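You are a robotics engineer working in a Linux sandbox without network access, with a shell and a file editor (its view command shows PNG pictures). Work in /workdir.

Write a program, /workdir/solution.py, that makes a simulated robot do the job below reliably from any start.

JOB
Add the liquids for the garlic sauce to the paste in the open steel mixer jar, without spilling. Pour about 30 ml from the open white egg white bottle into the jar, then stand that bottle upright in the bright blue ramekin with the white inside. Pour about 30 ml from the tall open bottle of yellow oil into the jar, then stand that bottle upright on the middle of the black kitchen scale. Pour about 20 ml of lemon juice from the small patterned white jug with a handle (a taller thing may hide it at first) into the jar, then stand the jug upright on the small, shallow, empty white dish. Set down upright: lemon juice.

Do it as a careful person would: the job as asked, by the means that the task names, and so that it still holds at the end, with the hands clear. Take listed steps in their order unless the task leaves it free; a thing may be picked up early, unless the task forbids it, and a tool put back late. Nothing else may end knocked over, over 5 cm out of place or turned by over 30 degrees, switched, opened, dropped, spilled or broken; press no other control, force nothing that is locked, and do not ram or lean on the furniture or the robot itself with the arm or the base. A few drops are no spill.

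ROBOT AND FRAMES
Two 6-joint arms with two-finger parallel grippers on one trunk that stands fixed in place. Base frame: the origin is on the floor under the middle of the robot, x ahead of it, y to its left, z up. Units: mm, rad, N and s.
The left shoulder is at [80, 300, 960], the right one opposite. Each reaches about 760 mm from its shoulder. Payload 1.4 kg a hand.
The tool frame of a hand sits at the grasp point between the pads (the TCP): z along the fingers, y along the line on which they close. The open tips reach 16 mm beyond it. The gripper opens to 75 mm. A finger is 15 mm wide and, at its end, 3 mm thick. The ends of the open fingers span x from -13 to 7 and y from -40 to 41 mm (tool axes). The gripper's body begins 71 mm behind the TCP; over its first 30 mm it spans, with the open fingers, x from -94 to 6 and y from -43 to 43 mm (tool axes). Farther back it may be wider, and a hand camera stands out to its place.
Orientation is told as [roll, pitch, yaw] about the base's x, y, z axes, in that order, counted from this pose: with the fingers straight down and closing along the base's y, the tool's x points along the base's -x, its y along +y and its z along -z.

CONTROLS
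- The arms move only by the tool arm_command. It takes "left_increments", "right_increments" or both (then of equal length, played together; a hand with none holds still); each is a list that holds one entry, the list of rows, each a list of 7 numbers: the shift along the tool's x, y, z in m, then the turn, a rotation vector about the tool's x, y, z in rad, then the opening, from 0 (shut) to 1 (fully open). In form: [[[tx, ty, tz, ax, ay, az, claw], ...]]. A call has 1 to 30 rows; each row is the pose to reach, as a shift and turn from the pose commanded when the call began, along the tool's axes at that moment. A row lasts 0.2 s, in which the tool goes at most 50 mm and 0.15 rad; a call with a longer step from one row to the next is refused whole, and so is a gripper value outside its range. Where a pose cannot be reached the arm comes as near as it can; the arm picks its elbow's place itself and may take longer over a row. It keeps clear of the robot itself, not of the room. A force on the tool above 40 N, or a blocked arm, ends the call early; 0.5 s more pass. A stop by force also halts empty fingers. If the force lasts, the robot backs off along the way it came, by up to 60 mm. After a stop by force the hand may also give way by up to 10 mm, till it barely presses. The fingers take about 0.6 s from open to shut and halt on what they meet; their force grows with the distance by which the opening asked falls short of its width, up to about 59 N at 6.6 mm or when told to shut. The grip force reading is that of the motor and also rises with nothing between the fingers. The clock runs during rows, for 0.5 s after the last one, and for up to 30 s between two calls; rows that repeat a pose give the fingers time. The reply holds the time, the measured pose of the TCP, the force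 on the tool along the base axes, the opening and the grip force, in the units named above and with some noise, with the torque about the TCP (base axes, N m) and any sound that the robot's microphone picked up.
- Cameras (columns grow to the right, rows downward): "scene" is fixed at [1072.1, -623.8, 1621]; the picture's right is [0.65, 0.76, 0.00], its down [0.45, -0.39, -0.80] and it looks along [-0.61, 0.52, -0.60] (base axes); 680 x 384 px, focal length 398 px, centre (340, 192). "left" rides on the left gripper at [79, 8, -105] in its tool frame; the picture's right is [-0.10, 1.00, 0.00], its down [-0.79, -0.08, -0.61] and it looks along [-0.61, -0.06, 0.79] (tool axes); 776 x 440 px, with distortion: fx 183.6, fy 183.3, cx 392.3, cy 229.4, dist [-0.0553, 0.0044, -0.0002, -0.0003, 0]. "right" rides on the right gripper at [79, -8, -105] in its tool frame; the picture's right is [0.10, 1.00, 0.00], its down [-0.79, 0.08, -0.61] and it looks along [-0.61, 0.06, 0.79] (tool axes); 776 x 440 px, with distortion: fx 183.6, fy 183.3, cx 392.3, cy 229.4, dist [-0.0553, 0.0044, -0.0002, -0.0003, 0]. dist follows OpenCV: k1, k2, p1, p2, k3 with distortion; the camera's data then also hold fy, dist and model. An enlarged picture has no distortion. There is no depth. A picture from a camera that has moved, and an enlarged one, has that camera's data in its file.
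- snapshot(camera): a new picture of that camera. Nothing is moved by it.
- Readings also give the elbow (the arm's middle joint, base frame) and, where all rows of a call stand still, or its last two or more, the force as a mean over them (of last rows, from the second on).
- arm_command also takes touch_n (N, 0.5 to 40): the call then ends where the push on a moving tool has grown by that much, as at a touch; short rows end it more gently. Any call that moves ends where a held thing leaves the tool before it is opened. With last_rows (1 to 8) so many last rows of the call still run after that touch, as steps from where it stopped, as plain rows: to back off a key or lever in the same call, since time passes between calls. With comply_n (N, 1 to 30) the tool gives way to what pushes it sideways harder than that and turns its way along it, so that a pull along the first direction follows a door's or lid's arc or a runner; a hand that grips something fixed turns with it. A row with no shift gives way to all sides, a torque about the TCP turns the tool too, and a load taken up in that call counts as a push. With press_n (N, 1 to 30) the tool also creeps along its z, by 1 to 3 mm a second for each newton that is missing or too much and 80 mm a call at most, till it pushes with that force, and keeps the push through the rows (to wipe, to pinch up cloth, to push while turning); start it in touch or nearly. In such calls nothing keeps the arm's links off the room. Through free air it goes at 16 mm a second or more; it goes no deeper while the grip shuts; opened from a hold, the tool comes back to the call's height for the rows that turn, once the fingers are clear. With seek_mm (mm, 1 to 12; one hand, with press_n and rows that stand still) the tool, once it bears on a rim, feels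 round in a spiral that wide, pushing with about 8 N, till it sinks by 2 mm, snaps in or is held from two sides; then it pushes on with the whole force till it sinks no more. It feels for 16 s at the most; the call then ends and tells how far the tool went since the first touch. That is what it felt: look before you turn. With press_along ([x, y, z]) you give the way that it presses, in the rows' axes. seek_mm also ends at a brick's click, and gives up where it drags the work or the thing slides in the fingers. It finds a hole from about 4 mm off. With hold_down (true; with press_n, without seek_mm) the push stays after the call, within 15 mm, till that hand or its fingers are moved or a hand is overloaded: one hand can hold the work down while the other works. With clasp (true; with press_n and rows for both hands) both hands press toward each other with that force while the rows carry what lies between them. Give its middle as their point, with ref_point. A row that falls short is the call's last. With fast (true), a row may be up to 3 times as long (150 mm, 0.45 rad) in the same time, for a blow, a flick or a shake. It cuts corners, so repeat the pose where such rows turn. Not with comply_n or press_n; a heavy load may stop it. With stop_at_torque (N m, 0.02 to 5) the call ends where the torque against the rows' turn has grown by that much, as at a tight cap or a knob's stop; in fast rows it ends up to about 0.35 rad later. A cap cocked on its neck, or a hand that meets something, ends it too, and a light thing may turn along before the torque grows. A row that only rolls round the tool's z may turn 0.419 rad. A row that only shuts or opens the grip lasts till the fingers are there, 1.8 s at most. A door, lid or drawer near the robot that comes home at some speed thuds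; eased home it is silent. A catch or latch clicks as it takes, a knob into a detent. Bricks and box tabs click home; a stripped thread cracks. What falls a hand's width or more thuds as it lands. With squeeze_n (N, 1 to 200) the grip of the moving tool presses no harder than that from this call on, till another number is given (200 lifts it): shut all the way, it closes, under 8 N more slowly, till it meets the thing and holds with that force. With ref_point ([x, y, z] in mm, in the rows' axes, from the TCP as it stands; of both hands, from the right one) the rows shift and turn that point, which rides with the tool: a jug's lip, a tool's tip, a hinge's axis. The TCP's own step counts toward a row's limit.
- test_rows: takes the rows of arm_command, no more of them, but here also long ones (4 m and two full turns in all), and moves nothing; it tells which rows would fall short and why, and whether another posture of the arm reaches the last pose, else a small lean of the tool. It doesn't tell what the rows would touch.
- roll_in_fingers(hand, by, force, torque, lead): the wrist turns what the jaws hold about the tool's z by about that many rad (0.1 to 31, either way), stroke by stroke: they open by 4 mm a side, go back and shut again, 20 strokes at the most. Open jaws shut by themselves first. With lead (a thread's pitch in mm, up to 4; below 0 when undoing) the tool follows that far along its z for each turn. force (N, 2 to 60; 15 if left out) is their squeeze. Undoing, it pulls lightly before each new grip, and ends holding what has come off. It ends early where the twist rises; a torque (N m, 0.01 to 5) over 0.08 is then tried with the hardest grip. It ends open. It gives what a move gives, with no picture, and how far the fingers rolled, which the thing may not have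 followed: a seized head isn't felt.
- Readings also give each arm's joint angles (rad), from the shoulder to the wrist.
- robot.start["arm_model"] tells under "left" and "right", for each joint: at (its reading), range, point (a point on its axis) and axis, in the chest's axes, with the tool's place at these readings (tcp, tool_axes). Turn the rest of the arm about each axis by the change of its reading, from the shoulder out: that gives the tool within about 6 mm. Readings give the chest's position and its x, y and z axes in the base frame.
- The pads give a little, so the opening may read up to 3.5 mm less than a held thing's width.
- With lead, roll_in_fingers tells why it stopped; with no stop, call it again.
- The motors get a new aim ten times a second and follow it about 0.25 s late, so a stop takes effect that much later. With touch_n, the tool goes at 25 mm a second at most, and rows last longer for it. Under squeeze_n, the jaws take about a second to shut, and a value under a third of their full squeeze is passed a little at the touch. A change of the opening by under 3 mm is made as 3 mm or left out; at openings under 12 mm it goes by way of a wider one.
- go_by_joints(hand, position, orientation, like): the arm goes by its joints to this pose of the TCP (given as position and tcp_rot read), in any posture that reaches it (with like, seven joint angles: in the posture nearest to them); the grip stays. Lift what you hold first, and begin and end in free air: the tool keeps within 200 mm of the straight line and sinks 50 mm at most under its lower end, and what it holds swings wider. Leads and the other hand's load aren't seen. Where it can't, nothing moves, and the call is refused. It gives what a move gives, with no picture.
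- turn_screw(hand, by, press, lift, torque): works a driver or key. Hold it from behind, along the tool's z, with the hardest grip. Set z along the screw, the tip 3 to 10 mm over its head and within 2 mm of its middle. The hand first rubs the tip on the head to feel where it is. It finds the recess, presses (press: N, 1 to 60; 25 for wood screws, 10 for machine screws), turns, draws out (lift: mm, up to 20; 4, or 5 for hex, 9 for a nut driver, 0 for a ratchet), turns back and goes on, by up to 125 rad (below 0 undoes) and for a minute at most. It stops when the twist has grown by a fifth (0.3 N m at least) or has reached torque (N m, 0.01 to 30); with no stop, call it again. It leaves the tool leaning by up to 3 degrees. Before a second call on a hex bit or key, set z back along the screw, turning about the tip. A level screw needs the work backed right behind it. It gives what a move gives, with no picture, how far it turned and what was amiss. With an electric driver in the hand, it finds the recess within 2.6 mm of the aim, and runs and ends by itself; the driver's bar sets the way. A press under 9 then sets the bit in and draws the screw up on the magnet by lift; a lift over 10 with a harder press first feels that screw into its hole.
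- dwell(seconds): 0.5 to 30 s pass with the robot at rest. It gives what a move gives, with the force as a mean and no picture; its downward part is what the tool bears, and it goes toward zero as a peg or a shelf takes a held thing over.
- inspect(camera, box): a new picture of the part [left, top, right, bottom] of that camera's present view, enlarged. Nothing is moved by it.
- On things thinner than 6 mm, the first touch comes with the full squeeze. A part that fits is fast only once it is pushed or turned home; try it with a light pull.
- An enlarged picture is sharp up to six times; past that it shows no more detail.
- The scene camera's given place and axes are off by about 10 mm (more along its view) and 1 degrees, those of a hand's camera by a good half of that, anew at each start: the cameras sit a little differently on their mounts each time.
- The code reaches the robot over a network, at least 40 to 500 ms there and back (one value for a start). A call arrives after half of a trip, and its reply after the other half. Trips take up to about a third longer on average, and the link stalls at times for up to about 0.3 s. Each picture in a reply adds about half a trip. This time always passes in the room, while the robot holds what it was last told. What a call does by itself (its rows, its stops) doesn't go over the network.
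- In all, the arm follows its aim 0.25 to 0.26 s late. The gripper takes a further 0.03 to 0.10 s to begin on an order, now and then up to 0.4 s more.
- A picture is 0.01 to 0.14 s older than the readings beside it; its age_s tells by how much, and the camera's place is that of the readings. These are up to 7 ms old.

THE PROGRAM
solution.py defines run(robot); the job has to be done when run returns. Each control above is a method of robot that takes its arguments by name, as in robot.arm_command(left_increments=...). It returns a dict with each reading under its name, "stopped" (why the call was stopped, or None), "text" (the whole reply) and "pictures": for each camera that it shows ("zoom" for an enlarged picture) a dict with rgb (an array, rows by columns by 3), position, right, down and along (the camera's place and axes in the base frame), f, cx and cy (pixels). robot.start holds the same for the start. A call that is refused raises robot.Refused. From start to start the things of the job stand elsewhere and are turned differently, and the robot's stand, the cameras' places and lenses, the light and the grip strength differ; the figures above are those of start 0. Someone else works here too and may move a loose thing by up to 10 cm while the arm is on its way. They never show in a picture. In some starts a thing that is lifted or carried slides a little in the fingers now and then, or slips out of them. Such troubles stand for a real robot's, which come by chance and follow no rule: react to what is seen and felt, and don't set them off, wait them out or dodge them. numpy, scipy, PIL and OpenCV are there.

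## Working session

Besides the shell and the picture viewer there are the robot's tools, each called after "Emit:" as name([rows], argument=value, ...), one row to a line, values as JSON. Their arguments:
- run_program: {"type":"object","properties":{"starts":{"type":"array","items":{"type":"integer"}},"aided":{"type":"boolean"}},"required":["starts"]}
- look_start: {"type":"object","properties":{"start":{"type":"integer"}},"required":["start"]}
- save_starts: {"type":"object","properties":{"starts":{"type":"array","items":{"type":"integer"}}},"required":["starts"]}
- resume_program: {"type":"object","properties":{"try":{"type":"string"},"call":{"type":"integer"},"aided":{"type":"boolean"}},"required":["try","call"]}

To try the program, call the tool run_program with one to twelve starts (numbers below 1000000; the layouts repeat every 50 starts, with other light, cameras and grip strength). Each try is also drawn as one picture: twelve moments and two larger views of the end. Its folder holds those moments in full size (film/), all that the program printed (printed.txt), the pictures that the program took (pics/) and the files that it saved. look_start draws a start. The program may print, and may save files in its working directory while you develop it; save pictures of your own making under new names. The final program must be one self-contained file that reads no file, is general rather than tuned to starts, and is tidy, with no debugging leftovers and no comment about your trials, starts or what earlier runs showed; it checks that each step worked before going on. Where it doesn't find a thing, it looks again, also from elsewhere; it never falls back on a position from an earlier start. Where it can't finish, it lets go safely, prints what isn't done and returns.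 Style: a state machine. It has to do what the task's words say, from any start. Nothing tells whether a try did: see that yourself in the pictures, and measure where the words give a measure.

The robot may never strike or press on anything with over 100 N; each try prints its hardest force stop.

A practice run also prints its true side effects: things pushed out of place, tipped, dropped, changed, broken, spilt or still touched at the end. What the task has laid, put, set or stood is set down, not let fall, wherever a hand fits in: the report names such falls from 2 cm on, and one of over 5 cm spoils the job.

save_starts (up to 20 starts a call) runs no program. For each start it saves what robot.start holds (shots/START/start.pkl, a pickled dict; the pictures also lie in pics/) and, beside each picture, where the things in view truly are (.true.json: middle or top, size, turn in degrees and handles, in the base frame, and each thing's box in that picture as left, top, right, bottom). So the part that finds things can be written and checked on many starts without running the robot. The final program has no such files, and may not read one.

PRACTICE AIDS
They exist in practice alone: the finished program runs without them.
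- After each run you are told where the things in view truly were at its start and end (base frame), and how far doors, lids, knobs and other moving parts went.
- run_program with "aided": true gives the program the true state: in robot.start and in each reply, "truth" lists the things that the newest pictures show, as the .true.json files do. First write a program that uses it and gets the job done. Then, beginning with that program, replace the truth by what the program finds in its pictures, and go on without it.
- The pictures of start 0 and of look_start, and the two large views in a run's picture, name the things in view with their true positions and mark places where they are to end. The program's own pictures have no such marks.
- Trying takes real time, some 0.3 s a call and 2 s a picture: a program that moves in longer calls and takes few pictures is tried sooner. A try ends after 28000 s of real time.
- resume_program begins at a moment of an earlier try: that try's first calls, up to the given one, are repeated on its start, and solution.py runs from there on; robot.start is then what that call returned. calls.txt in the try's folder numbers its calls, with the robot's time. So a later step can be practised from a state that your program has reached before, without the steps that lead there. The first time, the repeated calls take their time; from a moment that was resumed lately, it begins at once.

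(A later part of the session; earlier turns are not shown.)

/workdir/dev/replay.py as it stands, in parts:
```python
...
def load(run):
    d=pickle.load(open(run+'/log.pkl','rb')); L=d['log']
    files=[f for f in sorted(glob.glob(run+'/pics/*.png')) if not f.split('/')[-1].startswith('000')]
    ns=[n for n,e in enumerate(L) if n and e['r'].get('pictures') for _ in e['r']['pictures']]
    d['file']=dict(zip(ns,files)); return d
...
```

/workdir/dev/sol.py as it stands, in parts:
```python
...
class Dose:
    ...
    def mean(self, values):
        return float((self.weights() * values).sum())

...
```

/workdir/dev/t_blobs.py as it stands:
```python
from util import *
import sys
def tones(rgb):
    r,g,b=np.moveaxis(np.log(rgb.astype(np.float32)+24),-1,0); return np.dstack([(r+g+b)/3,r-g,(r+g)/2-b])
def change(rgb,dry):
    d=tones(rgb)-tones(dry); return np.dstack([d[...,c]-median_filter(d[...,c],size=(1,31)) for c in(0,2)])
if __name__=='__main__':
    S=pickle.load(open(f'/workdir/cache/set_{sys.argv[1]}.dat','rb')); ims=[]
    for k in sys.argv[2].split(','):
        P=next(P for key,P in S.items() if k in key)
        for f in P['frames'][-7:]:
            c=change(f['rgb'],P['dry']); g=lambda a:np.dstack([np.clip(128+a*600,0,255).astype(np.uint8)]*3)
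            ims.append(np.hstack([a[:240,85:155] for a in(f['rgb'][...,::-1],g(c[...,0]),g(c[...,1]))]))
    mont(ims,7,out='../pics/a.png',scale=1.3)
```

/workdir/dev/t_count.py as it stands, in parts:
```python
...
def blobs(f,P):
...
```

```bash
cd /workdir; cat src/80_job*
```

```text
# ---------------------------------------------------------------- the job

# The postures from which either hand looks over the counter; it rests in the first lookout.
RISEN = (-0.04, -0.14, 1.51, 1.39, 1.56, -0.04)
LOOKOUTS = [(-0.28, -0.04, 1.12, 1.43, 1.28, -0.40), (0.28, -0.59, 2.05, 0.37, 1.59, -1.48), (0.61, 0.33, 0.58, 1.45, 2.13, 0.49)]
OUTPOSTS = [(-0.17, 0.36, 1.11, 0.46, 1.13, -1.42), (0.28, 0.16, 1.45, 0.23, 1.62, 1.56), (-0.24, 0.62, 0.9, 0.28, 0.34, -1.76)]
SEARCH_ORDER = ('jar', 'oil', 'egg', 'ramekin', 'scale', 'dish', 'jug')
PATIENCE = 14       # mishaps before the job is given up


def surroundings(middle, radius):
    return middle + np.vstack([circle(radius, z, radius) for z in (0, 150)])


def upright(T):
    return pose(rot(Z, azimuth(T[:3, 0])), T[:3, 3])


class Job:
    """A state machine: each state is a method that returns the next one. A state that fails leads to recover."""

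    def __init__(self, robot):
        self.rig = Rig(robot)
        self.world, self.things = self.rig.world, self.rig.world.things
        self.first_view = self.rig.view(robot.start['pictures']['scene'], 'scene')
        self.errands = {name: ['pour', 'place'] for name in VESSELS}
        self.poured = dict.fromkeys(VESSELS, 0.0)
        self.mishaps, self.tilt, self.watched_from = 0, 0.0, []
        self.arm = self.rig.arms['left']
        self.thing = self.vessel = self.goal = None
        self.grip = self.origin = self.first_seen = self.stand = None
        self.way = self.watch = self.dose = None
        self.note = self.world.note  # dev

    def run(self):
        state = self.survey
        while state:
            self.enter(state)  # dev
            try:
                state = state()
            except Exception as trouble:    # whatever it is, a vessel must not stay tipped
                self.trace()  # dev
                print('%s: %s' % (state.__name__.replace('_', ' '), trouble))
                self.mishaps += 1
                state = self.recover if self.mishaps < PATIENCE + 5 else None
        undone = ['%s the %s' % (step, VESSELS[name].label) for name, errand in self.errands.items() for step in errand]
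        print('Not done: ' + ', '.join(undone) if undone else 'All three liquids are poured and their vessels stand in place.')

    def enter(self, state):  # dev
        pass  # dev

    def trace(self):  # dev
        pass  # dev

    def record(self, *what):  # dev
        pass  # dev

    @property
    def errand(self):
        return self.errands[self.thing.name]

    @property
    def play(self):
        """How far the held vessel may be off in the fingers. The jug's outline does not tell its lean."""
        return IN_FINGERS * np.repeat([1, 0.2 if self.thing.shape.tubes else 1], 3)

    # ------------------------------------------------------------ looking

    def scene_view(self, middle, radius=170):
        self.first_view.pose = self.world.calibration.camera(self.first_view)
        return self.rig.enlarged(self.first_view, self.first_view.pixels(surroundings(middle, radius)))

    def scene_views(self):
        return [self.scene_view(np.array([560, y, COUNTER])) for y in (230, 0, -230)]

    def hand_views(self, arm, y):
        """A wide picture from a hand, and an enlarged one of the counter about this y."""
        wide = self.rig.picture(arm.hand)
        self.world.calibration.take_bearings(wide)
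        worktop = WORKTOP[12:-12:6, ::6].reshape(-1, 3)
        ahead = worktop[(np.abs(worktop[:, 1] - y) < 190) & wide.shows(worktop)]
        if not len(ahead):
            return [wide]
        middle = np.clip(np.median(wide.pixels(ahead), 0), [190, 108], wide.size - [191, 109])
        return [wide, self.rig.enlarged(wide, middle + [[-190, -108], [190, 108]])]

    def views_of(self, thing):
        return [self.scene_view(thing.pose[:3, 3])] + [self.rig.picture(hand) for hand in SIDE]

    def look_over(self):
        """Bring the places of the things that are still to be used up to date."""
        views = self.scene_views() + [self.rig.picture(hand) for hand in SIDE]
        finished = [self.things[name] for done, errand in self.errands.items() if not errand for name in (done, VESSELS[done].goal)]
        for thing in self.world.others(self.arm.held, *finished):
            self.world.stays(thing, views)

    def sight(self, thing, view=None, spread=NEARBY):
        """Take a standing thing's place from the working hand's camera. Fails if it has gone."""
        match = self.world.spot(thing, view or self.rig.picture(self.arm.hand), spread)
        self.note('sight', thing.name, match.score, match.seen, difference(match.pose, thing.pose) / [1, 1, 1, DEG, DEG, DEG])
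        if match.score > SURE and match.seen > 0.25:
            thing.pose = upright(match.pose)
            return match
        before = thing.pose
        if not self.world.stays(thing, self.views_of(thing)):
            if thing.pose is before:
                thing.pose = None
            raise Failed('the %s is not where it was' % thing.name)
        return None

    def sight_held(self, view=None):
        """Follow a slide of the vessel in the fingers, by what has changed in their camera since it was gripped."""
        arm, thing, view = self.arm, self.thing, view or self.rig.picture(self.arm.hand)
        self.world.screen([view], thing)
        expected, downhill = arm.tool @ self.first_seen, unit(arm.tool[2, 1] * arm.tool[:3, 1] - Z)
        still = fit(view, thing.shape, expected, 0.1 * IN_FINGERS, 4)
        slid = max((fit(view, thing.shape, shift(slide * downhill) @ expected, self.play, 14) for slide in (0, 13, 26, 39)),
                   key=lambda match: match.score * match.seen)
        self.note('held', still.score, slid.score, slid.seen, difference(slid.pose, expected) / [1, 1, 1, DEG, DEG, DEG], arm.weight, arm.width)
        if slid.seen > 0.5 and slid.score > max(0.45, still.score + 0.12):
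            thing.pose = slid.pose @ inv(expected) @ thing.pose
            self.first_seen, arm.in_hand = inv(arm.tool) @ slid.pose, inv(arm.tool) @ thing.pose
            self.note('SLID', inv(arm.in_hand)[:3, 3])

    def watch_from(self, wide, close=None):
        """Train the camera of a wide view on the jar, as it shows there or in a closer view."""
        jar = self.things['jar']
        match = self.world.spot(jar, close or wide)
        if match.score < SURE:
            self.sight(jar)
        watch = Watch(self.rig, self.way, wide, match.pose if match.score > LIKELY else jar.pose)
        self.note('watch', wide.camera, watch.rows, match.score, match.seen, difference(match.pose, jar.pose) / [1, 1, 1, DEG, DEG, DEG])
        return watch

    def hold_is_safe(self):
        tool = inv(self.arm.in_hand)
        return tool[2, 3] < self.vessel.highest_grip and np.hypot(*tool[:2, 3]) < 19

    def check_hold(self, view=None):
        self.sight_held(view)
        if not self.hold_is_safe():
            raise Failed('the %s has slid in the fingers' % self.vessel.label)

    def is_seated(self, view):
        """Whether the vessel stands upright on the middle of its goal, or None if this view finds no fault but is unclear."""
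        self.thing.pose = self.stand
        match = self.sight(self.thing, view, IN_FINGERS)
        self.sight(self.goal, view)
        off = self.thing.pose[:3, 3] - seat_of(self.goal)
        self.note('seated', off, lean(match.pose) / DEG if match else None)
        if np.hypot(*off[:2]) > 16 or off[2] > 12:
            return False
        return match and lean(match.pose) < 9 * DEG

    # ------------------------------------------------------------ moving

    def space(self, arm, *but):
        return Space(self.rig, arm, but, arm.held, arm.in_hand, arm.width)

    def travel(self, arm, goal, toward=None):
        """Go round what stands in the way; near the end, look now and then whether the thing ahead is still there."""
        space = self.space(arm)
        if space.room(arm.tool[None])[0] < 4:
            steps = [shift(up * Z + draw * inward(arm, arm.tool)) @ arm.tool for up, draw in ((30, 0), (20, 25), (0, 35))]
            self.rig.move(arm, [max(steps, key=lambda T: space.room(T[None])[0])], SLOW)
        route = space.route(arm.tool, goal)
        if route is None:
            raise Failed('no free way for the %s hand' % arm.hand)
        path = densely([arm.tool, *route])
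        left = np.cumsum(np.linalg.norm(np.diff(path[::-1, :3, 3], axis=0), axis=1))[::-1]
        stops = [np.count_nonzero(left > rest) for rest in (180, 80) if toward and left[0] > rest + 40]
        for k, leg in enumerate(np.split(path[1:], stops)):
            if k:
                self.sight(toward)
            self.rig.move(arm, list(leg), SLOW if arm.held else BRISK)

    def rest(self, arm):
        if np.abs(arm.q - LOOKOUTS[0]).max() > 0.1:
            self.travel(arm, self.world.calibration.tool(arm.hand, LOOKOUTS[0]))

    def tip(self, tilt):
        start, self.tilt = min(self.tilt, lean(self.thing.pose) / DEG), max(tilt, self.tilt)
        self.rig.move(self.arm, self.way.tools(np.linspace(start, tilt, 2 + int(abs(tilt - start) / 12))[1:]))
        self.tilt = tilt

    def tip_by(self, step, pace):
        poses, self.tilt = self.way.tools([self.tilt, self.tilt + step]), self.tilt + step
        self.rig.nudge(self.arm, *poses, pace)

    def lower(self, rim):
        """Stand the held vessel down, past a rim of this height, and take its weight off the arm."""
        rig, arm = self.rig, self.arm
        T = self.stand @ inv(arm.in_hand)
        rig.settle(arm, raised(T, rim + 6))
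        rig.move(arm, [raised(T, 6)], SLOW)
        if arm.tool[2, 3] < T[2, 3] + 16:
            rig.settle(arm, raised(T, 6))
            self.note('over', difference(arm.tool, T) / [1, 1, 1, DEG, DEG, DEG])
            rig.move(arm, [T], SLOW)
            arm.bias = np.zeros(6)
            rig.move(arm, [raised(T, -3)], SLOW, 0.0)
        self.note('down', difference(arm.tool, T) / [1, 1, 1, DEG, DEG, DEG], arm.bias / DEG)
        if arm.tool[2, 3] > T[2, 3] + 11:
            arm.bias = np.zeros(6)
            rig.move(arm, [raised(arm.tool, 20)], SLOW, self.vessel.weight)
            raise Failed('the %s did not come down' % self.vessel.label)

    def let_go(self):
        """Open the fingers and draw them away from the vessel."""
        arm = self.arm
        arm.held, arm.weight, arm.bias = None, 0.0, np.zeros(6)
        self.rig.grip(arm, FULL_OPENING)
        space, T = self.space(arm, self.thing), arm.tool
        ways = [drawn_back(T, 70), raised(drawn_back(T, 60), 25), raised(drawn_back(T, 45), 45)]
        self.rig.move(arm, [max(ways, key=lambda way: min(space.room(between(T, way)[4:]).min(), 10))], STEADY)

    # ------------------------------------------------------------ states: finding

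    def survey(self):
        """Look over the counter from both hands, calibrate, and find the things."""
        arms, calibration = self.rig.arms.values(), self.world.calibration
        self.rig.move_all({arm: [raised(arm.tool, max(0, 990 - arm.tool[2, 3])), forward(arm.hand, RISEN)] for arm in arms})
        calibration.take_bearings(self.first_view)
        views = [self.first_view]
        for k, posture in enumerate(LOOKOUTS):
            self.rig.move_all({arm: arm.swing_to(posture) for arm in arms})
            views += [view for arm in arms for view in self.hand_views(arm, 130 * SIDE[arm.hand])]
            views += self.scene_views() if k == 0 else []
        self.rig.move_all({arm: arm.swing_to(LOOKOUTS[0]) for arm in arms})
        calibration.adjust(views, [])
        for name in SEARCH_ORDER:
            if self.world.find(self.things[name], views, blur=2 if len(self.world.others()) < 3 else 1):
                calibration.adjust(views, self.world.others())
        for thing in self.world.others():
            self.world.refine(thing, views)
        calibration.adjust(views, self.world.others())
        return self.choose if len(self.world.others()) == len(self.things) else self.search

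    def search(self):
        """Look from elsewhere for the things whose place is not known."""
        views = self.scene_views()
        for posture, arm in itertools.product(OUTPOSTS + LOOKOUTS, self.rig.arms.values()):
            missing = [self.things[name] for name in SEARCH_ORDER if self.things[name].pose is None]
            T = self.world.calibration.tool(arm.hand, posture)
            if missing and not arm.held and self.space(arm).room(T[None])[0] > 15:
                self.travel(arm, T)
                views = views[:3] + views[3:][-6:] + self.hand_views(arm, 180 * SIDE[arm.hand])
                self.rest(arm)
                for thing in missing:
                    if self.world.find(thing, views, least=0.45):
                        self.world.refine(thing, views)
        if self.lacking():
            self.mishaps += PATIENCE // 3
            raise Failed('not found: ' + ', '.join(self.lacking()))
        return self.choose

    def lacking(self):
        """The things that the next errand needs and whose place is not known."""
        needed = next(([name, VESSELS[name].goal, 'jar'] for name, errand in self.errands.items() if errand), [])
        return [name for name in needed if self.things[name].pose is None]

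    def choose(self):
        """Go on with the vessel in hand, or take up the next errand."""
        name = next((name for name, errand in self.errands.items() if errand), None)
        if name is None or self.mishaps > PATIENCE:
            return self.put_back if self.arm.held else self.withdraw
        self.thing, self.vessel, self.goal = self.things[name], VESSELS[name], self.things[VESSELS[name].goal]
        if self.lacking():
            return self.search
        if self.arm.held:
            return self.carry_to_jar if 'pour' in self.errand else self.carry_to_goal
        return self.approach

    # ------------------------------------------------------------ states: picking up

    def approach(self):
        rig, thing = self.rig, self.thing
        for arm in rig.arms.values():
            self.rest(arm)
        self.look_over()
        side = thing.pose[1, 3] + self.goal.pose[1, 3]
        best = -np.inf, None, None
        for arm in sorted(rig.arms.values(), key=lambda arm: -side * SIDE[arm.hand]):
            if best[0] < -25:
                merit, *grip = best_grip(rig, arm, thing, self.errand)
                best = max(best, (merit, arm, grip), key=lambda option: option[0])
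        if best[1] is None:
            raise Failed('no way to grip the %s' % self.vessel.label)
        _, self.arm, self.grip = best
        self.note('grip', best[0], self.arm.hand, self.grip[0] / DEG, *self.grip[1:])
        self.travel(self.arm, drawn_back(grip_pose(thing, *self.grip), STANDOFF), thing)
        return self.reach_in

    def reach_in(self):
        """Bring the open fingers round the vessel. They turn the jug's handle out of their way as they go."""
        rig, arm, thing, bearing = self.rig, self.arm, self.thing, self.grip[0]
        self.sight(thing)
        rig.settle(arm, drawn_back(grip_pose(thing, *self.grip), 58), 3)
        self.sight(thing)
        T, space = grip_pose(thing, *self.grip), self.space(arm, thing)
        overshoot = next((far for far in np.arange(OVERSHOOT, 5, -6) if space.room((shift(polar(far, bearing)) @ T)[None])[0] > 5), 0)
        turned, push = pushed_handle(thing, bearing, overshoot)
        rig.move(arm, [T, shift(polar(overshoot, bearing)) @ T, T] if push else [T], SLOW)
        thing.pose = turned
        self.sight(thing)
        rig.settle(arm, grip_pose(thing, *self.grip))
        return self.close

    def close(self):
        rig, arm, thing = self.rig, self.arm, self.thing
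        rig.grip(arm, 0)
        self.note('closed', arm.width)
        if abs(arm.width - 2 * thing.shape.radius_at(self.grip[1])) > 4.5:
            raise Failed('the fingers did not close on the body of the %s' % self.vessel.label)
        view = rig.picture(arm.hand)
        self.sight(thing, view)
        self.origin, arm.in_hand = thing.pose, inv(arm.tool) @ thing.pose
        arm.in_hand[1, 3] = 0
        arm.held, thing.pose = thing, arm.tool @ arm.in_hand
        match = self.world.spot(thing, view, self.play, 14)
        self.note('first', match.score, match.seen, difference(match.pose, thing.pose) / [1, 1, 1, DEG, DEG, DEG])
        self.first_seen = inv(arm.tool) @ match.pose if match.score > LIKELY else arm.in_hand
        return self.lift

    def lift(self):
        self.rig.move(self.arm, lift_off(self.arm, self.arm.tool, self.goal), SLOW, self.vessel.weight)
        self.check_hold()
        return self.choose

    # ------------------------------------------------------------ states: pouring

    def carry_to_jar(self):
        rig, arm, watcher, jar = self.rig, self.arm, self.rig.other(self.arm), self.things['jar']
        self.rest(watcher)
        self.look_over()
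        merit, self.way = best_pour(self.space(arm), jar)
        if merit < -45:
            self.mishaps += 1
            print('The %s has to be gripped anew to be poured.' % self.vessel.label)
            return self.put_back
        self.note('pour', merit, self.way.bearing / DEG, self.way.nearer, self.way.gap, 'aside', wrap(self.way.spin - azimuth(inv(arm.in_hand)[:3, 2])) / DEG)
        self.travel(arm, self.way.tool(0), jar)
        self.watched_from.append(watching_pose(rig, watcher, self.way, self.watched_from))
        self.travel(watcher, self.watched_from[-1])
        view = rig.picture(arm.hand)
        self.check_hold(view)
        self.sight(jar, view)
        return self.tip_over

    def tip_over(self):
        """Bring the lip over the jar, short of the tilt at which anything runs, and get the watching camera ready."""
        rig, arm, way, vessel = self.rig, self.arm, self.way, self.vessel
        way.space = self.space(arm)
        self.tip(vessel.dry_tilt)
        self.check_hold()
        way.space = self.space(arm)
        self.tip(vessel.dry_tilt + 3)
        self.watch = self.watch_from(rig.picture(rig.other(arm).hand))
        self.by_hand = self.watch  # dev
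        if self.watch.rows < 60:
            from_afar = self.watch_from(self.first_view, self.scene_view(self.things['jar'].pose[:3, 3]))
            self.watch = max(self.watch, from_afar, key=lambda watch: watch.rows)
        self.dose = Dose(self.thing.shape, vessel, rig.time, lean(self.thing.pose) / DEG)
        self.record('ready')  # dev
        return self.pour

    def pour(self):
        """Tip a little further, measure the stream, and stop in time for what is still to run."""
        rig, dose, liquid = self.rig, self.dose, self.vessel.liquid
        wanted, before = liquid.dose - self.poured[self.thing.name], dose.history[-1][1]
        step = dose.tilt_for(min(liquid.head, wanted - dose.mean(dose.poured) + liquid.lag)) - before
        self.tip_by(np.clip(step, 0, 3), CREEP)
        dose.history += [(rig.began + 0.25, before), (rig.time - 0.2, lean(self.thing.pose) / DEG)]
        width, age = self.watch.width()
        trip = min(0.4 * rig.pause, 0.6)
        dose.run_until(rig.time + trip - age)
        if width is not None:
            dose.see(width)
        elif dose.mean(dose.poured) < 4:
            raise Failed('the stream would be hidden')
        self.record('shot', width)  # dev
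        spare = dose.time_to(wanted) - (1.5 * trip + 0.45 + liquid.delay)
        if spare > rig.pause + 0.9 and self.tilt < self.vessel.steepest:
            return self.pour
        time.sleep(np.clip(spare, 0, 2))
        return self.tip_back

    def tip_back(self):
        """Cut the stream off, let the last drops fall into the jar, and come upright."""
        rig, dose, name = self.rig, self.dose, self.thing.name
        if dose:
            self.dose = None
            self.tip_by(-10, BRISK)
            dose.history += [(rig.began + 0.25, dose.history[-1][1]), (rig.time - 0.2, lean(self.thing.pose) / DEG)]
            dose.run_until(rig.time + 1)
            self.poured[name] += dose.mean(dose.poured)
            self.record('back')  # dev
            rig.grip(self.arm, 0)
        self.tip(0)
        self.note('poured', self.poured[name])
        if self.poured[name] > 0.85 * self.vessel.liquid.dose:
            self.errand.remove('pour')
            self.watched_from.clear()
            return self.choose
        raise Failed('only about %.0f ml have run from the %s' % (self.poured[name], self.vessel.label))

    # ------------------------------------------------------------ states: setting down

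    def carry_to_goal(self):
        rig, arm, goal = self.rig, self.arm, self.goal
        self.rest(rig.other(arm))
        self.look_over()
        self.sight_held()
        self.stand = best_placing(rig, arm, self.thing, arm.in_hand, goal)[1]
        over = raised(self.stand, goal.shape.height + 14) @ inv(arm.in_hand)
        backs = [shift(polar(-back, azimuth(over[:3, 2]))) @ over for back in (65, 40)]
        short = next((T for T in backs if self.space(arm).room_along([T, over]) > 10), over)
        self.travel(arm, short, goal)
        if short is not over:
            self.sight(goal)
            rig.move(arm, [shift(seat_of(goal) - self.stand[:3, 3]) @ over], SLOW)
        return self.set_down

    def set_down(self):
        view = self.rig.picture(self.arm.hand)
        self.sight_held(view)
        self.sight(self.goal, view)
        # The foot swings outward as its weight comes off the soft wrist.
        self.stand = pose(self.stand[:3, :3], seat_of(self.goal) - polar(4, azimuth(self.arm.tool[:3, 2])))
        self.lower(self.goal.shape.height - SEATS[self.goal.name][2])
        return self.release

    def release(self):
        """Let go, and see that the vessel stands upright on its goal. The scene camera settles a doubt."""
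        self.thing.pose = self.stand
        self.let_go()
        if self.is_seated(self.rig.picture(self.arm.hand)) is False and not self.is_seated(self.scene_view(self.stand[:3, 3])):
            raise Failed('the %s does not stand well on the %s' % (self.vessel.label, self.goal.name))
        if 'pour' not in self.errand:
            self.errand.remove('place')
        return self.choose

    def put_back(self):
        """Stand the held vessel down for the time being: where it was taken from if it is still there, else on its goal."""
        arm = self.arm
        self.stand = pose(upright(self.thing.pose)[:3, :3], self.origin[:3, 3])
        if np.linalg.norm(self.thing.pose[:2, 3] - self.origin[:2, 3]) > 45:
            if self.goal.pose is not None:
                return self.carry_to_goal
            self.stand = self.origin
            self.travel(arm, raised(self.stand, 25) @ inv(arm.in_hand))
        self.lower(0)
        self.thing.pose = self.stand
        self.let_go()
        return self.choose

    # ------------------------------------------------------------ states: mishaps and the end

    def recover(self):
        """Get the vessel upright, or the empty hand clear, before anything is tried again."""
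        arm, thing = self.arm, self.thing
        if not self.world.others():
            return self.survey if self.mishaps < 3 else None
        if arm.held and arm.width < thing.shape.radius:
            over_goal = self.goal.pose is not None and np.linalg.norm(thing.place[:2] - self.goal.place[:2]) < 40
            thing.pose = raised(standing(thing.place), over_goal * SEATS[self.goal.name][2])
            self.tilt, self.dose = 0.0, None
            self.let_go()
        elif arm.held:
            if self.tilt:
                return self.tip_back
            self.sight_held()
            return self.choose if self.hold_is_safe() else self.put_back
        elif thing and (thing.pose is None or np.linalg.norm(arm.tool[:2, 3] - thing.pose[:2, 3]) < 50):
            self.let_go()
        self.look_over()
        return self.choose

    def withdraw(self):
        for arm in self.rig.arms.values():
            self.rest(arm)


def run(robot):
    Job(robot).run()
```

```bash
cd /workdir/dev; sed -n 1,80p ../src/60_plan.py; cat weighed.py script.py; cat expt.py; cat t_feat.py t_fitdose2.py t_loop.py
```

```text
# ---------------------------------------------------------------- planning

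AMPLE = 35.0
STANDOFF = 85.0
OVERSHOOT = 26.0    # how far the open fingers go past the jug to turn its handle away


@dataclass
class Liquid:
    """How much is wanted of a liquid, and how it runs. Amounts are in ml."""

    dose: float
    filling: float      # roughly, in its vessel
    bulk: float         # what its vessel keeps of it, over what the vessel's shape lets expect
    lag: float          # what stands over the lip runs off in about so many seconds
    delay: float        # seconds till the stream answers a tilt
    early: float        # drops may come when it is still this far from the lip
    drip: float         # and they make so many ml/s at first
    faint: float        # a flow under this often shows in no picture
    width: float        # mm of stream that a picture shows at 1 ml/s
    growth: float       # the power of the flow by which that grows
    smear: float        # the length in mm over which its stream looks the same
    head: float         # what is to stand over the lip while it is poured


@dataclass
class Vessel:
    """How a vessel is gripped and poured, and where it ends. Angles are in degrees."""

    label: str
    goal: str
    weight: float       # roughly, in N
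    grips: tuple        # height of the grip and dip of the fingers, the best first
    highest_grip: float
    ahead: float        # how far its axis stands beyond the grasp point
    lip: tuple          # radius and height of its rim
    lead: float         # how far the lip goes past the jar's middle
    gap: float          # how high it should stay over the jar's rim where it would hide its own stream
    asides: tuple       # angles between the fingers and the way it tips, the best first
    crossing: float     # what it costs to tip it toward the arm's own side, where it hides the jar
    dry_tilt: float     # up to here nothing runs out
    steepest: float
    wall: float
    liquid: Liquid


EGG_WHITE = Liquid(30, 160, 0.9, 3.9, 0.2, 12, 0.62, 0.9, 0.37, 1.15, 0.9, 11.5)
OIL = Liquid(30, 265, 1.2, 9.0, 0.3, 2.5, 0.22, 0.29, 0.2, 0.61, 0.45, 15)
LEMON_JUICE = Liquid(20, 60, 0.91, 2.5, 0.25, 3.7, 0.44, 0.35, 0.45, 0.45, 0.45, 6.5)
VESSELS = {
    'egg': Vessel('egg white bottle', 'ramekin', 1.8, ((79, 20), (84, 15), (73, 25), (70, 31), (70, 38)), 95, 3,
                  (13, 138), -12, 20, (70, 60, 80, 50, 90), 20, 52, 96, 1.5, EGG_WHITE),
    'oil': Vessel('oil bottle', 'scale', 2.6, ((92, 16), (90, 21), (90, 25), (98, 10), (100, 25)), 130, 3,
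                  (12, 218), -12, 20, (80, 70, 90, 60), 25, 62, 96, 1.5, OIL),
    'jug': Vessel('lemon juice jug', 'dish', 1.5, ((65, 23), (64, 28), (67, 20), (64, 35), (64, 43)), 76, 5,
                  (23, 80), 6, 45, (45, 53, 61, 69, 77, 85), 2, 47, 86, 2.5, LEMON_JUICE),
}
# Where a vessel's foot rests on each of the goals, in the goal's frame.
SEATS = {'ramekin': (0, 0, 8), 'scale': (17, 0, 18), 'dish': (0, 0, 8)}


def raised(T, height):
    return shift(0, 0, height) @ T


def drawn_back(T, distance):
    return T @ shift(0, 0, -distance)


def inward(arm, T):
    return unit((arm_base(arm.hand) - T[:3, 3]) * [1, 1, 0])


def lift_off(arm, T, goal):
    """The poses that lift a thing off the counter, or out of its goal."""
    if np.linalg.norm(T[:2, 3] - goal.pose[:2, 3]) < 45:
        return [raised(T, 50)]
    return [raised(T, 10), shift(35 * Z + 10 * inward(arm, T)) @ T]


E,O,J=1.03,0.92,1.03
TRUE={k:round(v,1) for k,v in {'020_start3_0':12/J,'020_start3_1':19/J,'022_start3_0':3/J,'020_start51_0':35/E,'020_start51_1':33/E,'022_start2_0':31/O,'022_start2_1':27/O,'022_start2_2':29/O,
'023_start53_0':16/J,'023_start53_1':15/J,'023_start53_3':16/J,'023_start101_0':22/E,'023_start101_1':15/E,'023_start101_2':18/E,
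'025_start150_0':28/E,'025_start150_1':28/E,'025_start150_2':34/E,'025_start153_0':21/J,'025_start153_1':18/J,
'026_start62_0':25/J,'026_start62_1':16/J,'026_start78_0':24/J,'026_start78_1':19/J,'026_start152_0':33/O,'026_start152_1':30/O,'026_start152_2':29/O,
'030_start200_0':27/E,'030_start200_1':26/E,'030_start201_0':26/E,'030_start201_1':27/E,'030_start250_0':31/E,'030_start250_1':29/E,
'030_start65_0':23/O,'030_start65_1':19/J,'030_start67_0':25/O,'030_start67_1':22/J,'030_start56_0':26/O,'030_start56_1':22/J,
}.items()}
from expt import *
class Script(Traced):
    steps=[]   # (vessel, goal, pour)
    def next_step(self):
        self.errands={k:[] for k in VESSELS}
        if not self.steps: self.troubles.append(('est',self.estimates)); return None
        k,goal,pour=self.steps.pop(0); VESSELS[k].goal=goal; self.errands[k]=['pour']*pour+['place']
        return self.choose
    def survey(self):
        n=super().survey(); self.estimates=[]; self.next_step(); return n
    look_over=lambda self: Expt.look_over(self)
    def release(self):
        n=super().release(); k=self.thing.name
        if self.errand: return n
        if self.goal.name=='scale':
            read_scale(self,f'w{self.weighings}'); self.weighings+=1
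            self.estimates.append((k,round(self.poured[k],1))); self.poured[k]=0.0
        return self.next_step()
"""Pour experiments with weighing (development only)."""
from harness import *
def read_scale(job,name):
    rig,arm,sc=job.rig,job.arm,job.things['scale']
    d=apply(sc.pose,[-85,0,18]); job.travel(arm,looking_from(arm,d+[-175,0,130],d+[0,0,45]))
    wide=rig.picture(arm.hand); m=job.world.spot(sc,wide); P=m.pose if m.score>LIKELY else sc.pose
    v=rig.enlarged(wide,wide.pixels(apply(P,block((-102,-68),(-36,36),(18,18.1)))))
    g=np.stack(np.meshgrid(np.arange(-66,-106,-.5),np.arange(38,-38,-.5),[18],indexing='ij'),-1)[:,:,0]
    cv2.imwrite(f'{name}.png',remap(v.rgb,v.pixels(apply(P,g)))[...,::-1])
class Expt(Traced):
    which='egg'; cycles=3
    def survey(self):
        n=super().survey()
        VESSELS['egg'].goal=VESSELS['jug'].goal='scale'
        self.errands={k:[] for k in VESSELS}; self.errands[self.which]=['place']
        if self.which=='jug': VESSELS['oil'].goal='dish'; self.errands['oil']=['place']
        self.estimates=[]
        return n
    def look_over(self):
        views=self.scene_views()+[self.rig.picture(hand) for hand in SIDE]
        for k in {self.thing.name,'jar','scale'}:
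            if self.things[k] is not self.arm.held and self.things[k].pose is not None: self.world.stays(self.things[k],views)
    def release(self):
        n=super().release()
        if self.thing.name!=self.which or self.errand: return n
        read_scale(self,f'w{self.weighings}'); self.weighings+=1
        self.estimates.append(round(self.poured[self.which],1)); self.poured[self.which]=0.0
        if self.weighings>self.cycles:
            self.troubles.append(('est',self.estimates[1:])); return None
        self.errands[self.which]=['pour','place']
        return n
from t_gauge import *
from weighed import TRUE
out={}
keys=set(TRUE)|{'021_start10_0','021_start10_1','021_start28_0','021_start28_1','021_start2_0','022_start100_0','023_start5_0','023_start5_1','023_start5_2','021_start10_2','021_start28_2'}
for r in sorted({k.rsplit('_',1)[0] for k in keys}):
    for k,p in enumerate(pours('../runs/'+r)):
        key=f'{r}_{k}'
        if key not in keys: continue
        g=Gauge(view_of(p['d'],p['g']),p['g']['jar'],p['g']['lip'],VESSELS[p['name']].liquid.smear); F=[]
        for e in p['shots']:
            v=view_of(p['d'],e); f=g.width(v,e['parts'])
            F.append(dict(flow=f,rows=g.rows,wet=g.shown[1].copy(),**{a:e[a] for a in('tilt','t','began','pause','age','n')}))
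        out[key]=dict(name=p['name'],frames=F,g={a:p['g'][a] for a in('t','tilt')},back=p['back'])
pickle.dump(out,open('/tmp/feat.pkl','wb'))
import sys; sys.path.insert(0,'/workdir/dev')
from util import *
from weighed import TRUE
from scipy.optimize import minimize
from scipy.special import gammaln
D=pickle.load(open('/tmp/feat.pkl','rb'))
def meas(a): return np.sqrt(a['wet'].sum(1)*.3).sum()/(a['rows']+15)
def run(P,x,true=None,trace=None):
    k=P['name']; T=np.arange(100,30,-.25); C=capacity(SHAPES[k],VESSELS[k],T)*x['slope']; F=P['frames']
    if 'y' not in F[0]:
        for a in F: a['y']=meas(a)
    i0=max(next(i for i,a in enumerate(F) if a['y']>0.07 and a['tilt']>{'egg':65,'oil':80,'jug':58}[k])-5,1); F=F[i0-1:]
    on=np.interp(-F[min(5,len(F)-1)]['tilt'],-T,C)
    fill,sp,sc=np.ix_(on+np.linspace(-25,45,100)*(0.6 if k=='jug' else 1.3 if k=='oil' else 1),np.linspace(-2,2,5),np.linspace(-2,2,7))
    b=-0.5*(0*sp**2+sc**2)+0*fill; b=b-np.log(np.exp(b).sum()); sp=x['early']*(sp+2)/4; sc=np.exp(x['ssc']*sc)*x['shown']
    poured=0*fill*sp; t=F[0]['t']; H=[(t,F[0]['tilt'])]
    def until(t1):
        nonlocal t,poured
        ts=np.linspace(t,t1,2+int((t1-t)/0.1))
        for tilt in np.interp(ts[1:]-x['delay'],*np.array(H).T):
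            raw=fill-poured-np.interp(-tilt,-T,C); over=np.maximum(raw,0); fl=np.minimum((over/x['head'])**x['power'],4*over)+x['drip']*np.clip((raw+sp)/2,0,1)*np.exp(-poured/x['first']); poured=poured+fl*(ts[1]-ts[0])
        t=t1; return fl
    for f in F[1:]:
        H+=[(f['began']+0.25,H[-1][1]),(f['t']-0.2,f['tilt'])]; q=until(f['t']+min(0.4*f['pause'],0.6)-f['age'])
        noticed=0.02+(0.98-x['miss'])*(1-np.exp(-q/x['q0']))
        if f['y']<0.015: b=b+np.log(1-noticed)
        else:
            e=np.log(f['y']/(sc*(q+x['eps'])**x['gamma']))/x['sigma']; b=b+np.log(noticed)-3*np.log1p(e**2/5)-np.log(x['sigma'])-0.97
    B=P['back']
    if B: H+=[(B['began']+0.25,H[-1][1]),(B['t']-0.2,B['tilt'])]; until(B['t']+1)
    else: until(t+1)
    w=np.exp(b-b.max()); m=(w*poured).sum()/w.sum(); sd=math.sqrt((w*poured**2).sum()/w.sum()-m*m)
    if true is not None: b=b-0.5*((poured-true)/1.5)**2
    return np.log(np.exp(b-b.max()).sum())+b.max(),m,sd
X0={'egg':dict(slope=.94,head=4.5,power=1,delay=.2,shown=.37,gamma=1.05,sigma=.45,miss=.05,q0=.75,eps=.08,early=10,drip=.6,first=5.5,ssc=.22),
    'jug':dict(slope=.91,head=2.5,power=1,delay=.25,shown=.45,gamma=.45,sigma=.45,miss=.05,q0=.35,eps=.08,early=3.7,drip=.44,first=5.5,ssc=.22),
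    'oil':dict(slope=1.14,head=7,power=1,delay=.3,shown=.19,gamma=.63,sigma=.45,miss=.05,q0=.27,eps=.08,early=2.6,drip=.22,first=5.5,ssc=.22)}
def report(name,x):
    print(name,{k:round(v,2) for k,v in x.items()}); tot=0
    for key,P in D.items():
        if P['name']==name: l,m,sd=run(P,x,TRUE.get(key)); tot+=l; print(f'   {key} {TRUE.get(key)} {m:.1f}+-{sd:.1f}',end=';')
    print('\n   ll',round(tot,1),flush=True)
if __name__=='__main__':
    for name in sys.argv[1].split(','):
        x0=X0[name]; free=sys.argv[2].split(','); report(name,x0)
        def xs(z): return {**x0,**{k:x0[k]*math.exp(v) for k,v in zip(free,z)}}
        def cost(z): return -sum(run(P,xs(z),TRUE.get(key))[0] for key,P in D.items() if P['name']==name)+0.5*sum((v/(0.08 if k=='slope' else 0.6))**2 for k,v in zip(free,z))
        r=minimize(cost,np.zeros(len(free)),method='L-BFGS-B',options=dict(maxiter=25,eps=1e-3)); report(name,xs(r.x))
from util import *
import dataclasses,sys
rng=np.random.default_rng(1)
def sim(name,pause,fill,MX=3,verbose=False):
    v=VESSELS[name]; L=v.liquid; tl=np.arange(100,30,-.25); keeps=L.bulk*capacity(SHAPES[name],v,tl)*math.exp(.05*rng.normal())
    lag=L.lag*math.exp(.25*rng.normal()); early=rng.uniform(0,L.early); sc=L.width*math.exp(.22*rng.normal())
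    t=0; tilt=v.dry_tilt+3; d=Dose(SHAPES[name],v,t,tilt); H=[(0,tilt)]; S=dict(t=0,p=0,f=0,mx=0)
    def until(t1):
        while S['t']<t1:
            over=fill-S['p']-np.interp(-np.interp(S['t']-L.delay,*np.array(H).T),-tl,keeps)
            S['f']=max(over,0)/lag+L.drip*np.clip((over+early)/2,0,1)*math.exp(-S['p']/5.5); S['p']+=S['f']*.05; S['t']+=.05; S['mx']=max(S['mx'],S['f'])
    n=0; nw=0
    while True:
        step=np.clip(d.tilt_for(min(L.head,L.dose-d.mean(d.poured)+L.lag))-tilt,0,MX); rows=math.ceil(step*DEG/0.1/.2+1e-6); rows+=min(rows-1,2)
        began=t+pause; t=began+.2*rows+.5; before=tilt; tilt+=step*(step>.1)+0.1*rng.normal()*(step>.1); H+=[(began+.25,before),(t-.2,tilt)]; d.history+=H[-2:]
        trip=.4*pause; until(t+trip-.07); d.run_until(t+trip-.07); n+=1
        w=0 if rng.random()>.95*(1-math.exp(-S['f']/L.faint)) else sc*(S['f']+.08)**L.growth*math.exp(.45*rng.standard_t(5))
        nw+=S['f']>0.1; d.see(w)
        if verbose: print(f'{t:.1f} {tilt:.1f} f {S["f"]:.1f}/{d.mean(d.flow):.1f} p {S["p"]:.1f}/{d.mean(d.poured):.1f}')
        spare=d.time_to(L.dose)-(1.5*trip+.45+L.delay)
        if not(spare>pause+.9 and tilt<v.steepest): break
    began=t+pause+np.clip(spare,0,2); t=began+1.3; H+=[(began+.25,tilt),(t-.2,tilt-10)]; d.history+=H[-2:]; until(t+1); d.run_until(t+1)
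    return S['p'],d.mean(d.poured),S['mx'],n,nw

name=sys.argv[1]
for head,MX in eval(sys.argv[2]):
    VESSELS[name].liquid.head=head
    R=np.array([sim(name,rng.uniform(.25,1.3),VESSELS[name].liquid.filling*rng.uniform(.75,1.3),MX) for _ in range(80)])
    print(name,head,MX,'true',R[:,0].mean().round(1),R[:,0].std().round(1),R[:,0].min().round(),R[:,0].max().round(),'est',R[:,1].mean().round(1),R[:,1].std().round(1),'peak',R[:,2].mean().round(1),R[:,2].max().round(1),'n',R[:,3:].mean(0),flush=True)
```

```bash
cd /workdir/dev; time python3 t_count.py
```

```text
022_start2_0 33.7 62 . . . . . . . . . . . . . 4c1d9 1c2d18 4c2d13 0c4d16 3c5d28 1c2d12 0c4d9 0c3d3 0c4d11 0c3d34 1c2d7 1c3d22 0c5d11 2c4d6 2c1d5 2c2d4 0c3d11 1c1d4 1c1d6 4c1d12
022_start2_1 29.3 61 . . . . . . . . . . . . . . . . 2c2d9 2c2d9 1c1d3 2c0d0 1c1d3 0c2d7 0c1d14 3c1d29 2c1d27 1c2d32 1c2d21 0c3d24 2c1d3 2c2d10 3c2d8 1c1d3 1c1d8 2c1d2 3c0d0 1c0d0 1c1d3 2c2d2 2c3d9 2c1d3
022_start2_2 31.5 60 . . . . . . . . . . . . . . . . . . . . 1c1d6 . 0c1d0 2c1d2 2c1d9 0c1d7 0c4d5 1c1d3 2c2d7 1c4d34 2c2d9 0c3d16 1c3d14 2c5d26 3c1d15 0c2d15 2c2d19 1c3d10 1c3d8 2c3d6 5c2d13 1c4d18 4c2d4 1c1d8
026_start152_0 35.9 62 . . . . . . 2c2d14 0c1d5 1c1d6 2c1d20 0c2d14 3c2d18
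026_start152_1 32.6 61 . . . . . . . . 0c3d30 1c1d6 0c2d8 2c3d25 0c2d26 4c1d9 1c4d9
026_start152_2 31.5 61 . . . . . . . . . . 2c3d49 2c1d17 2c2d15 0c2d5 0c4d13
030_start65_0 25.0 62 . . . . . . . . . . . . . . 2c0d0 0c1d4 0c1d7 . 3c2d7 1c1d7 . 1c1d10 0c1d8 0c2d21 2c1d16 1c4d14 1c1d16 3c1d12 1c1d16 3c1d4 1c4d12 2c4d13
030_start67_0 27.2 63 . . . . . . . . . 1c3d10 0c2d4 2c0d0 1c2d4 3c0d0 1c1d5 2c1d7 2c2d13 5c1d2 4c0d0 1c1d8 1c3d13 3c1d4 2c4d16
030_start56_0 28.3 61 . . . . . . . . . . . 1c1d4 2c1d12 1c4d8 1c2d5 0c1d1 0c1d3 3c2d11 4c1d6 1c2d13 4c1d1 1c3d12 2c1d8 2c1d9 0c2d14 1c2d3 3c0d0 0c1d1
031_start30_1 29.3 43 . 0c1d0 . . . . . . . . . . . 2c1d10 2c2d14 3c2d17 1c3d16 0c2d5 3c0d0 0c2d13 0c3d7 1c1d3 2c2d8 1c3d11 2c1d3 0c2d2 1c2d8 0c2d4 0c1d3 1c2d13 0c2d9 0c1d0 2c1d4
031_start31_1 17.4 65 . . . . . . . . . . . . . . 1c1d1 1c0d0 3c0d0 3c1d1 1c1d9 0c2d13 2c2d4 1c1d1 2c2d3 1c2d4 0c1d3 0c1d1 1c2d20 3c1d5
031_start32_1 19.6 48 . . . . . . . 2c0d0 1c1d1 1c1d8 1c0d0 1c1d5 2c3d11 2c3d13 5c4d14 3c1d5 2c1d1 3c1d1 2c2d4 2c1d2 0c3d2 0c3d5 2c1d4 0c4d5
031_start33_1 37.0 43 . . . . . . . . 1c2d10 1c2d28 0c2d31 1c2d28 0c2d12 0c1d15 1c3d10 3c2d7 0c2d5 0c2d2 0c2d7 . 1c1d4 2c2d11 0c2d14 1c2d23 2c1d9 1c1d15 0c2d6 0c2d13 0c4d7
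caps w [ 21  16  26 101  57  26  14  12   3   2   0   0   0   0   0] len [3.21 4.8  6.3 ]
dark area [12 39 61 54 34 60 39 39 13 13  6]
by height caps [34 48 42 35 52 46 20] dark [97 71 55 60 38 26 19] [439.56 408.33 359.55 308.25 182.16 166.5   60.21]
real	0m25.743s
user	0m25.026s
sys	0m0.837s
```

```bash
cd /workdir/dev; cat > t_reg.py <<'E'
from util import *
from scipy.optimize import nnls
import itertools
R=pickle.load(open('/tmp/blobs.pkl','rb')); S=pickle.load(open('/workdir/cache/set_oil.dat','rb'))
feats={'cap':lambda b:(b[:,0]==0).sum(),'caparea':lambda b:b[b[:,0]==0,1].sum(),'nd':lambda b:(b[:,0]==1).sum(),'area':lambda b:b[b[:,0]==1,1].sum(),'sqrt':lambda b:np.sqrt(b[b[:,0]==1,1]).sum(),
 'a1.5':lambda b:(b[b[:,0]==1,1]**1.5).sum(),'len':lambda b:b[b[:,0]==1,3].sum(),'wid':lambda b:b[b[:,0]==1,2].sum(),'areav':lambda b:(b[b[:,0]==1,1]*np.sqrt(b[b[:,0]==1,4]/70)).sum(),'time':lambda b:float(len(b)>0)}
X={f:[] for f in feats}; Y=[]
for k,F in R.items():
    t=np.array([f[2] for f in F]); dt=np.r_[np.diff(t)[:1],(t[2:]-t[:-2])/2,(t[-1]-t[-2])/2+1.8]
    for f,fn in feats.items(): X[f].append(sum(fn(b)/(w if f!='time' else 1)*d for (b,w,*_),d in zip(F,dt)))
    Y.append(S[k]['true']); print(k,S[k]['true'],' '.join(f'{f} {X[f][-1]:.2f}' for f in feats), 'dt',np.round(np.diff(t)[-5:],1))
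Y=np.array(Y); out=[]
for n in(1,2,3):
    for c in itertools.combinations(feats,n):
        A=np.array([X[f] for f in c]).T; e=[]
        for i in range(len(Y)):
            m=np.arange(len(Y))!=i; w=nnls(A[m]/Y[m,None],np.ones(m.sum()))[0]; e.append(A[i]@w/Y[i]-1)
        out.append((np.sqrt(np.mean(np.square(e))),c,nnls(A/Y[:,None],np.ones(len(Y)))[0].round(2),np.round(e,2)))
for o in sorted(out,key=lambda o:o[0])[:12]+[o for o in out if len(o[1])==1]: print(round(o[0],3),*o[1:])
E
python3 t_reg.py; python3 t_blobs.py oil 031_start31,031_start33,022_start2_1
```

```text
022_start2_0 33.7 cap 0.50 caparea 4.49 nd 0.86 area 4.04 sqrt 1.70 a1.5 11.02 len 2.73 wid 1.55 areav 3.85 time 20.55 dt [0.9 1.  0.9 0.9 1. ]
022_start2_1 29.3 cap 0.61 caparea 6.21 nd 0.52 area 3.51 sqrt 1.20 a1.5 12.90 len 1.91 wid 1.17 areav 3.50 time 23.75 dt [0.9 0.9 1.  0.9 1. ]
022_start2_2 31.5 cap 0.55 caparea 4.04 nd 0.83 area 4.17 sqrt 1.69 a1.5 11.63 len 2.91 wid 1.54 areav 4.05 time 22.95 dt [0.9 0.9 0.9 1.  0.9]
026_start152_0 35.9 cap 0.39 caparea 2.35 nd 0.42 area 3.64 sqrt 1.19 a1.5 12.06 len 2.02 wid 1.02 areav 3.48 time 17.35 dt [2.8 2.9 2.8 2.8 2.7]
026_start152_1 32.6 cap 0.37 caparea 3.55 nd 0.75 area 5.20 sqrt 1.77 a1.5 18.01 len 2.97 wid 1.67 areav 5.30 time 19.80 dt [2.8 2.8 2.7 2.8 2.7]
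026_start152_2 31.5 cap 0.28 caparea 3.33 nd 0.59 area 4.74 sqrt 1.47 a1.5 19.82 len 2.51 wid 1.23 areav 4.27 time 14.65 dt [2.9 2.9 2.8 2.8 2.9]
030_start65_0 25.0 cap 0.36 caparea 3.01 nd 0.48 area 2.83 sqrt 1.08 a1.5 8.41 len 1.62 wid 1.07 areav 2.80 time 16.45 dt [0.9 1.  0.9 1.  0.9]
030_start67_0 27.2 cap 0.70 caparea 5.66 nd 0.56 area 2.31 sqrt 1.08 a1.5 5.27 len 1.78 wid 0.97 areav 2.07 time 21.85 dt [1.6 1.4 1.4 1.6 1.6]
030_start56_0 28.3 cap 0.51 caparea 3.89 nd 0.53 area 2.22 sqrt 0.99 a1.5 5.52 len 1.53 wid 0.92 areav 2.29 time 21.50 dt [1.2 1.2 1.1 1.2 1.2]
031_start30_1 29.3 cap 0.62 caparea 4.15 nd 1.01 area 4.11 sqrt 1.89 a1.5 9.96 len 2.80 wid 1.78 areav 3.77 time 26.25 dt [1.2 1.1 1.2 1.1 1.2]
031_start31_1 17.4 cap 0.49 caparea 3.53 nd 0.41 area 1.59 sqrt 0.73 a1.5 4.22 len 1.06 wid 0.73 areav 1.42 time 22.25 dt [1.5 1.5 1.5 1.5 1.5]
031_start32_1 19.6 cap 0.77 caparea 5.08 nd 0.89 area 2.25 sqrt 1.29 a1.5 4.64 len 1.91 wid 1.32 areav 2.14 time 22.60 dt [1.2 1.2 1.3 1.2 1.3]
031_start33_1 37.0 cap 0.30 caparea 1.85 nd 0.97 area 5.72 sqrt 2.05 a1.5 19.82 len 3.34 wid 1.92 areav 5.45 time 19.75 dt [0.9 0.9 1.1 0.9 0.9]
0.154 ('area', 'time') [5.17 0.48] [-0.1   0.01  0.04 -0.26  0.15  0.   -0.11 -0.2  -0.26  0.17  0.15  0.19  0.07]
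0.154 ('nd', 'area', 'time') [0.   5.17 0.48] [-0.1   0.01  0.04 -0.26  0.15  0.   -0.11 -0.2  -0.26  0.17  0.15  0.19  0.07]
0.154 ('area', 'sqrt', 'time') [5.17 0.   0.48] [-0.1   0.01  0.04 -0.26  0.15  0.   -0.11 -0.2  -0.26  0.17  0.15  0.19  0.07]
0.154 ('area', 'wid', 'time') [5.17 0.   0.48] [-0.1   0.01  0.04 -0.26  0.15  0.   -0.11 -0.2  -0.26  0.17  0.15  0.19  0.07]
0.155 ('area', 'len', 'time') [5.17 0.   0.48] [-0.1   0.01  0.04 -0.26  0.15  0.   -0.11 -0.2  -0.26  0.17  0.15  0.2   0.07]
0.155 ('areav', 'time') [5.29 0.5 ] [-0.1   0.04  0.05 -0.26  0.22 -0.06 -0.09 -0.22 -0.21  0.14  0.12  0.2   0.06]
0.155 ('nd', 'areav', 'time') [0.   5.29 0.5 ] [-0.1   0.04  0.05 -0.26  0.22 -0.06 -0.09 -0.22 -0.21  0.14  0.12  0.2   0.06]
0.155 ('sqrt', 'areav', 'time') [0.   5.29 0.5 ] [-0.1   0.04  0.05 -0.26  0.22 -0.06 -0.09 -0.22 -0.21  0.14  0.12  0.2   0.06]
0.155 ('wid', 'areav', 'time') [0.   5.29 0.5 ] [-0.1   0.04  0.05 -0.26  0.22 -0.06 -0.09 -0.22 -0.21  0.14  0.12  0.2   0.06]
0.157 ('len', 'areav', 'time') [0.   5.29 0.5 ] [-0.1   0.04  0.05 -0.26  0.22 -0.06 -0.09 -0.22 -0.21  0.14  0.12  0.21  0.06]
0.163 ('area', 'a1.5', 'time') [4.81 0.09 0.49] [-0.11  0.02  0.03 -0.26  0.15  0.02 -0.11 -0.2  -0.25  0.17  0.23  0.19  0.07]
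0.163 ('caparea', 'area', 'time') [0.58 5.23 0.36] [-0.09  0.06  0.03 -0.29  0.14  0.02 -0.11 -0.2  -0.27  0.17  0.15  0.24  0.05]
0.476 ('cap',) [44.95] [-0.34 -0.07 -0.23 -0.53 -0.5  -0.61 -0.36  0.18 -0.2  -0.06  0.31  1.07 -0.64]
0.405 ('caparea',) [5.96] [-0.22  0.31 -0.25 -0.62 -0.37 -0.38 -0.3   0.28 -0.19 -0.17  0.24  0.69 -0.71]
0.375 ('nd',) [37.42] [-0.05 -0.34 -0.01 -0.57 -0.14 -0.32 -0.29 -0.24 -0.32  0.34 -0.13  0.94 -0.02]
0.223 ('area',) [7.96] [-0.05 -0.05  0.06 -0.2   0.31  0.23 -0.1  -0.34 -0.39  0.13 -0.28 -0.09  0.26]
0.221 ('sqrt',) [19.96] [ 0.   -0.19  0.08 -0.35  0.09 -0.07 -0.15 -0.22 -0.31  0.33 -0.18  0.37  0.12]
0.377 ('a1.5',) [2.42] [-0.22  0.07 -0.11 -0.2   0.4   0.65 -0.2  -0.54 -0.54 -0.19 -0.43 -0.44  0.35]
0.211 ('len',) [12.58] [ 0.02 -0.19  0.18 -0.3   0.16  0.   -0.2  -0.19 -0.33  0.23 -0.25  0.26  0.15]
0.25 ('wid',) [20.99] [-0.03 -0.17  0.03 -0.41  0.08 -0.19 -0.11 -0.26 -0.33  0.32 -0.13  0.5   0.1 ]
0.232 ('areav',) [8.31] [-0.06 -0.01  0.08 -0.21  0.41  0.14 -0.08 -0.38 -0.34  0.07 -0.33 -0.1   0.25]
0.334 ('time',) [1.21] [-0.27 -0.02 -0.13 -0.43 -0.28 -0.45 -0.22 -0.03 -0.09  0.09  0.69  0.47 -0.37]
```

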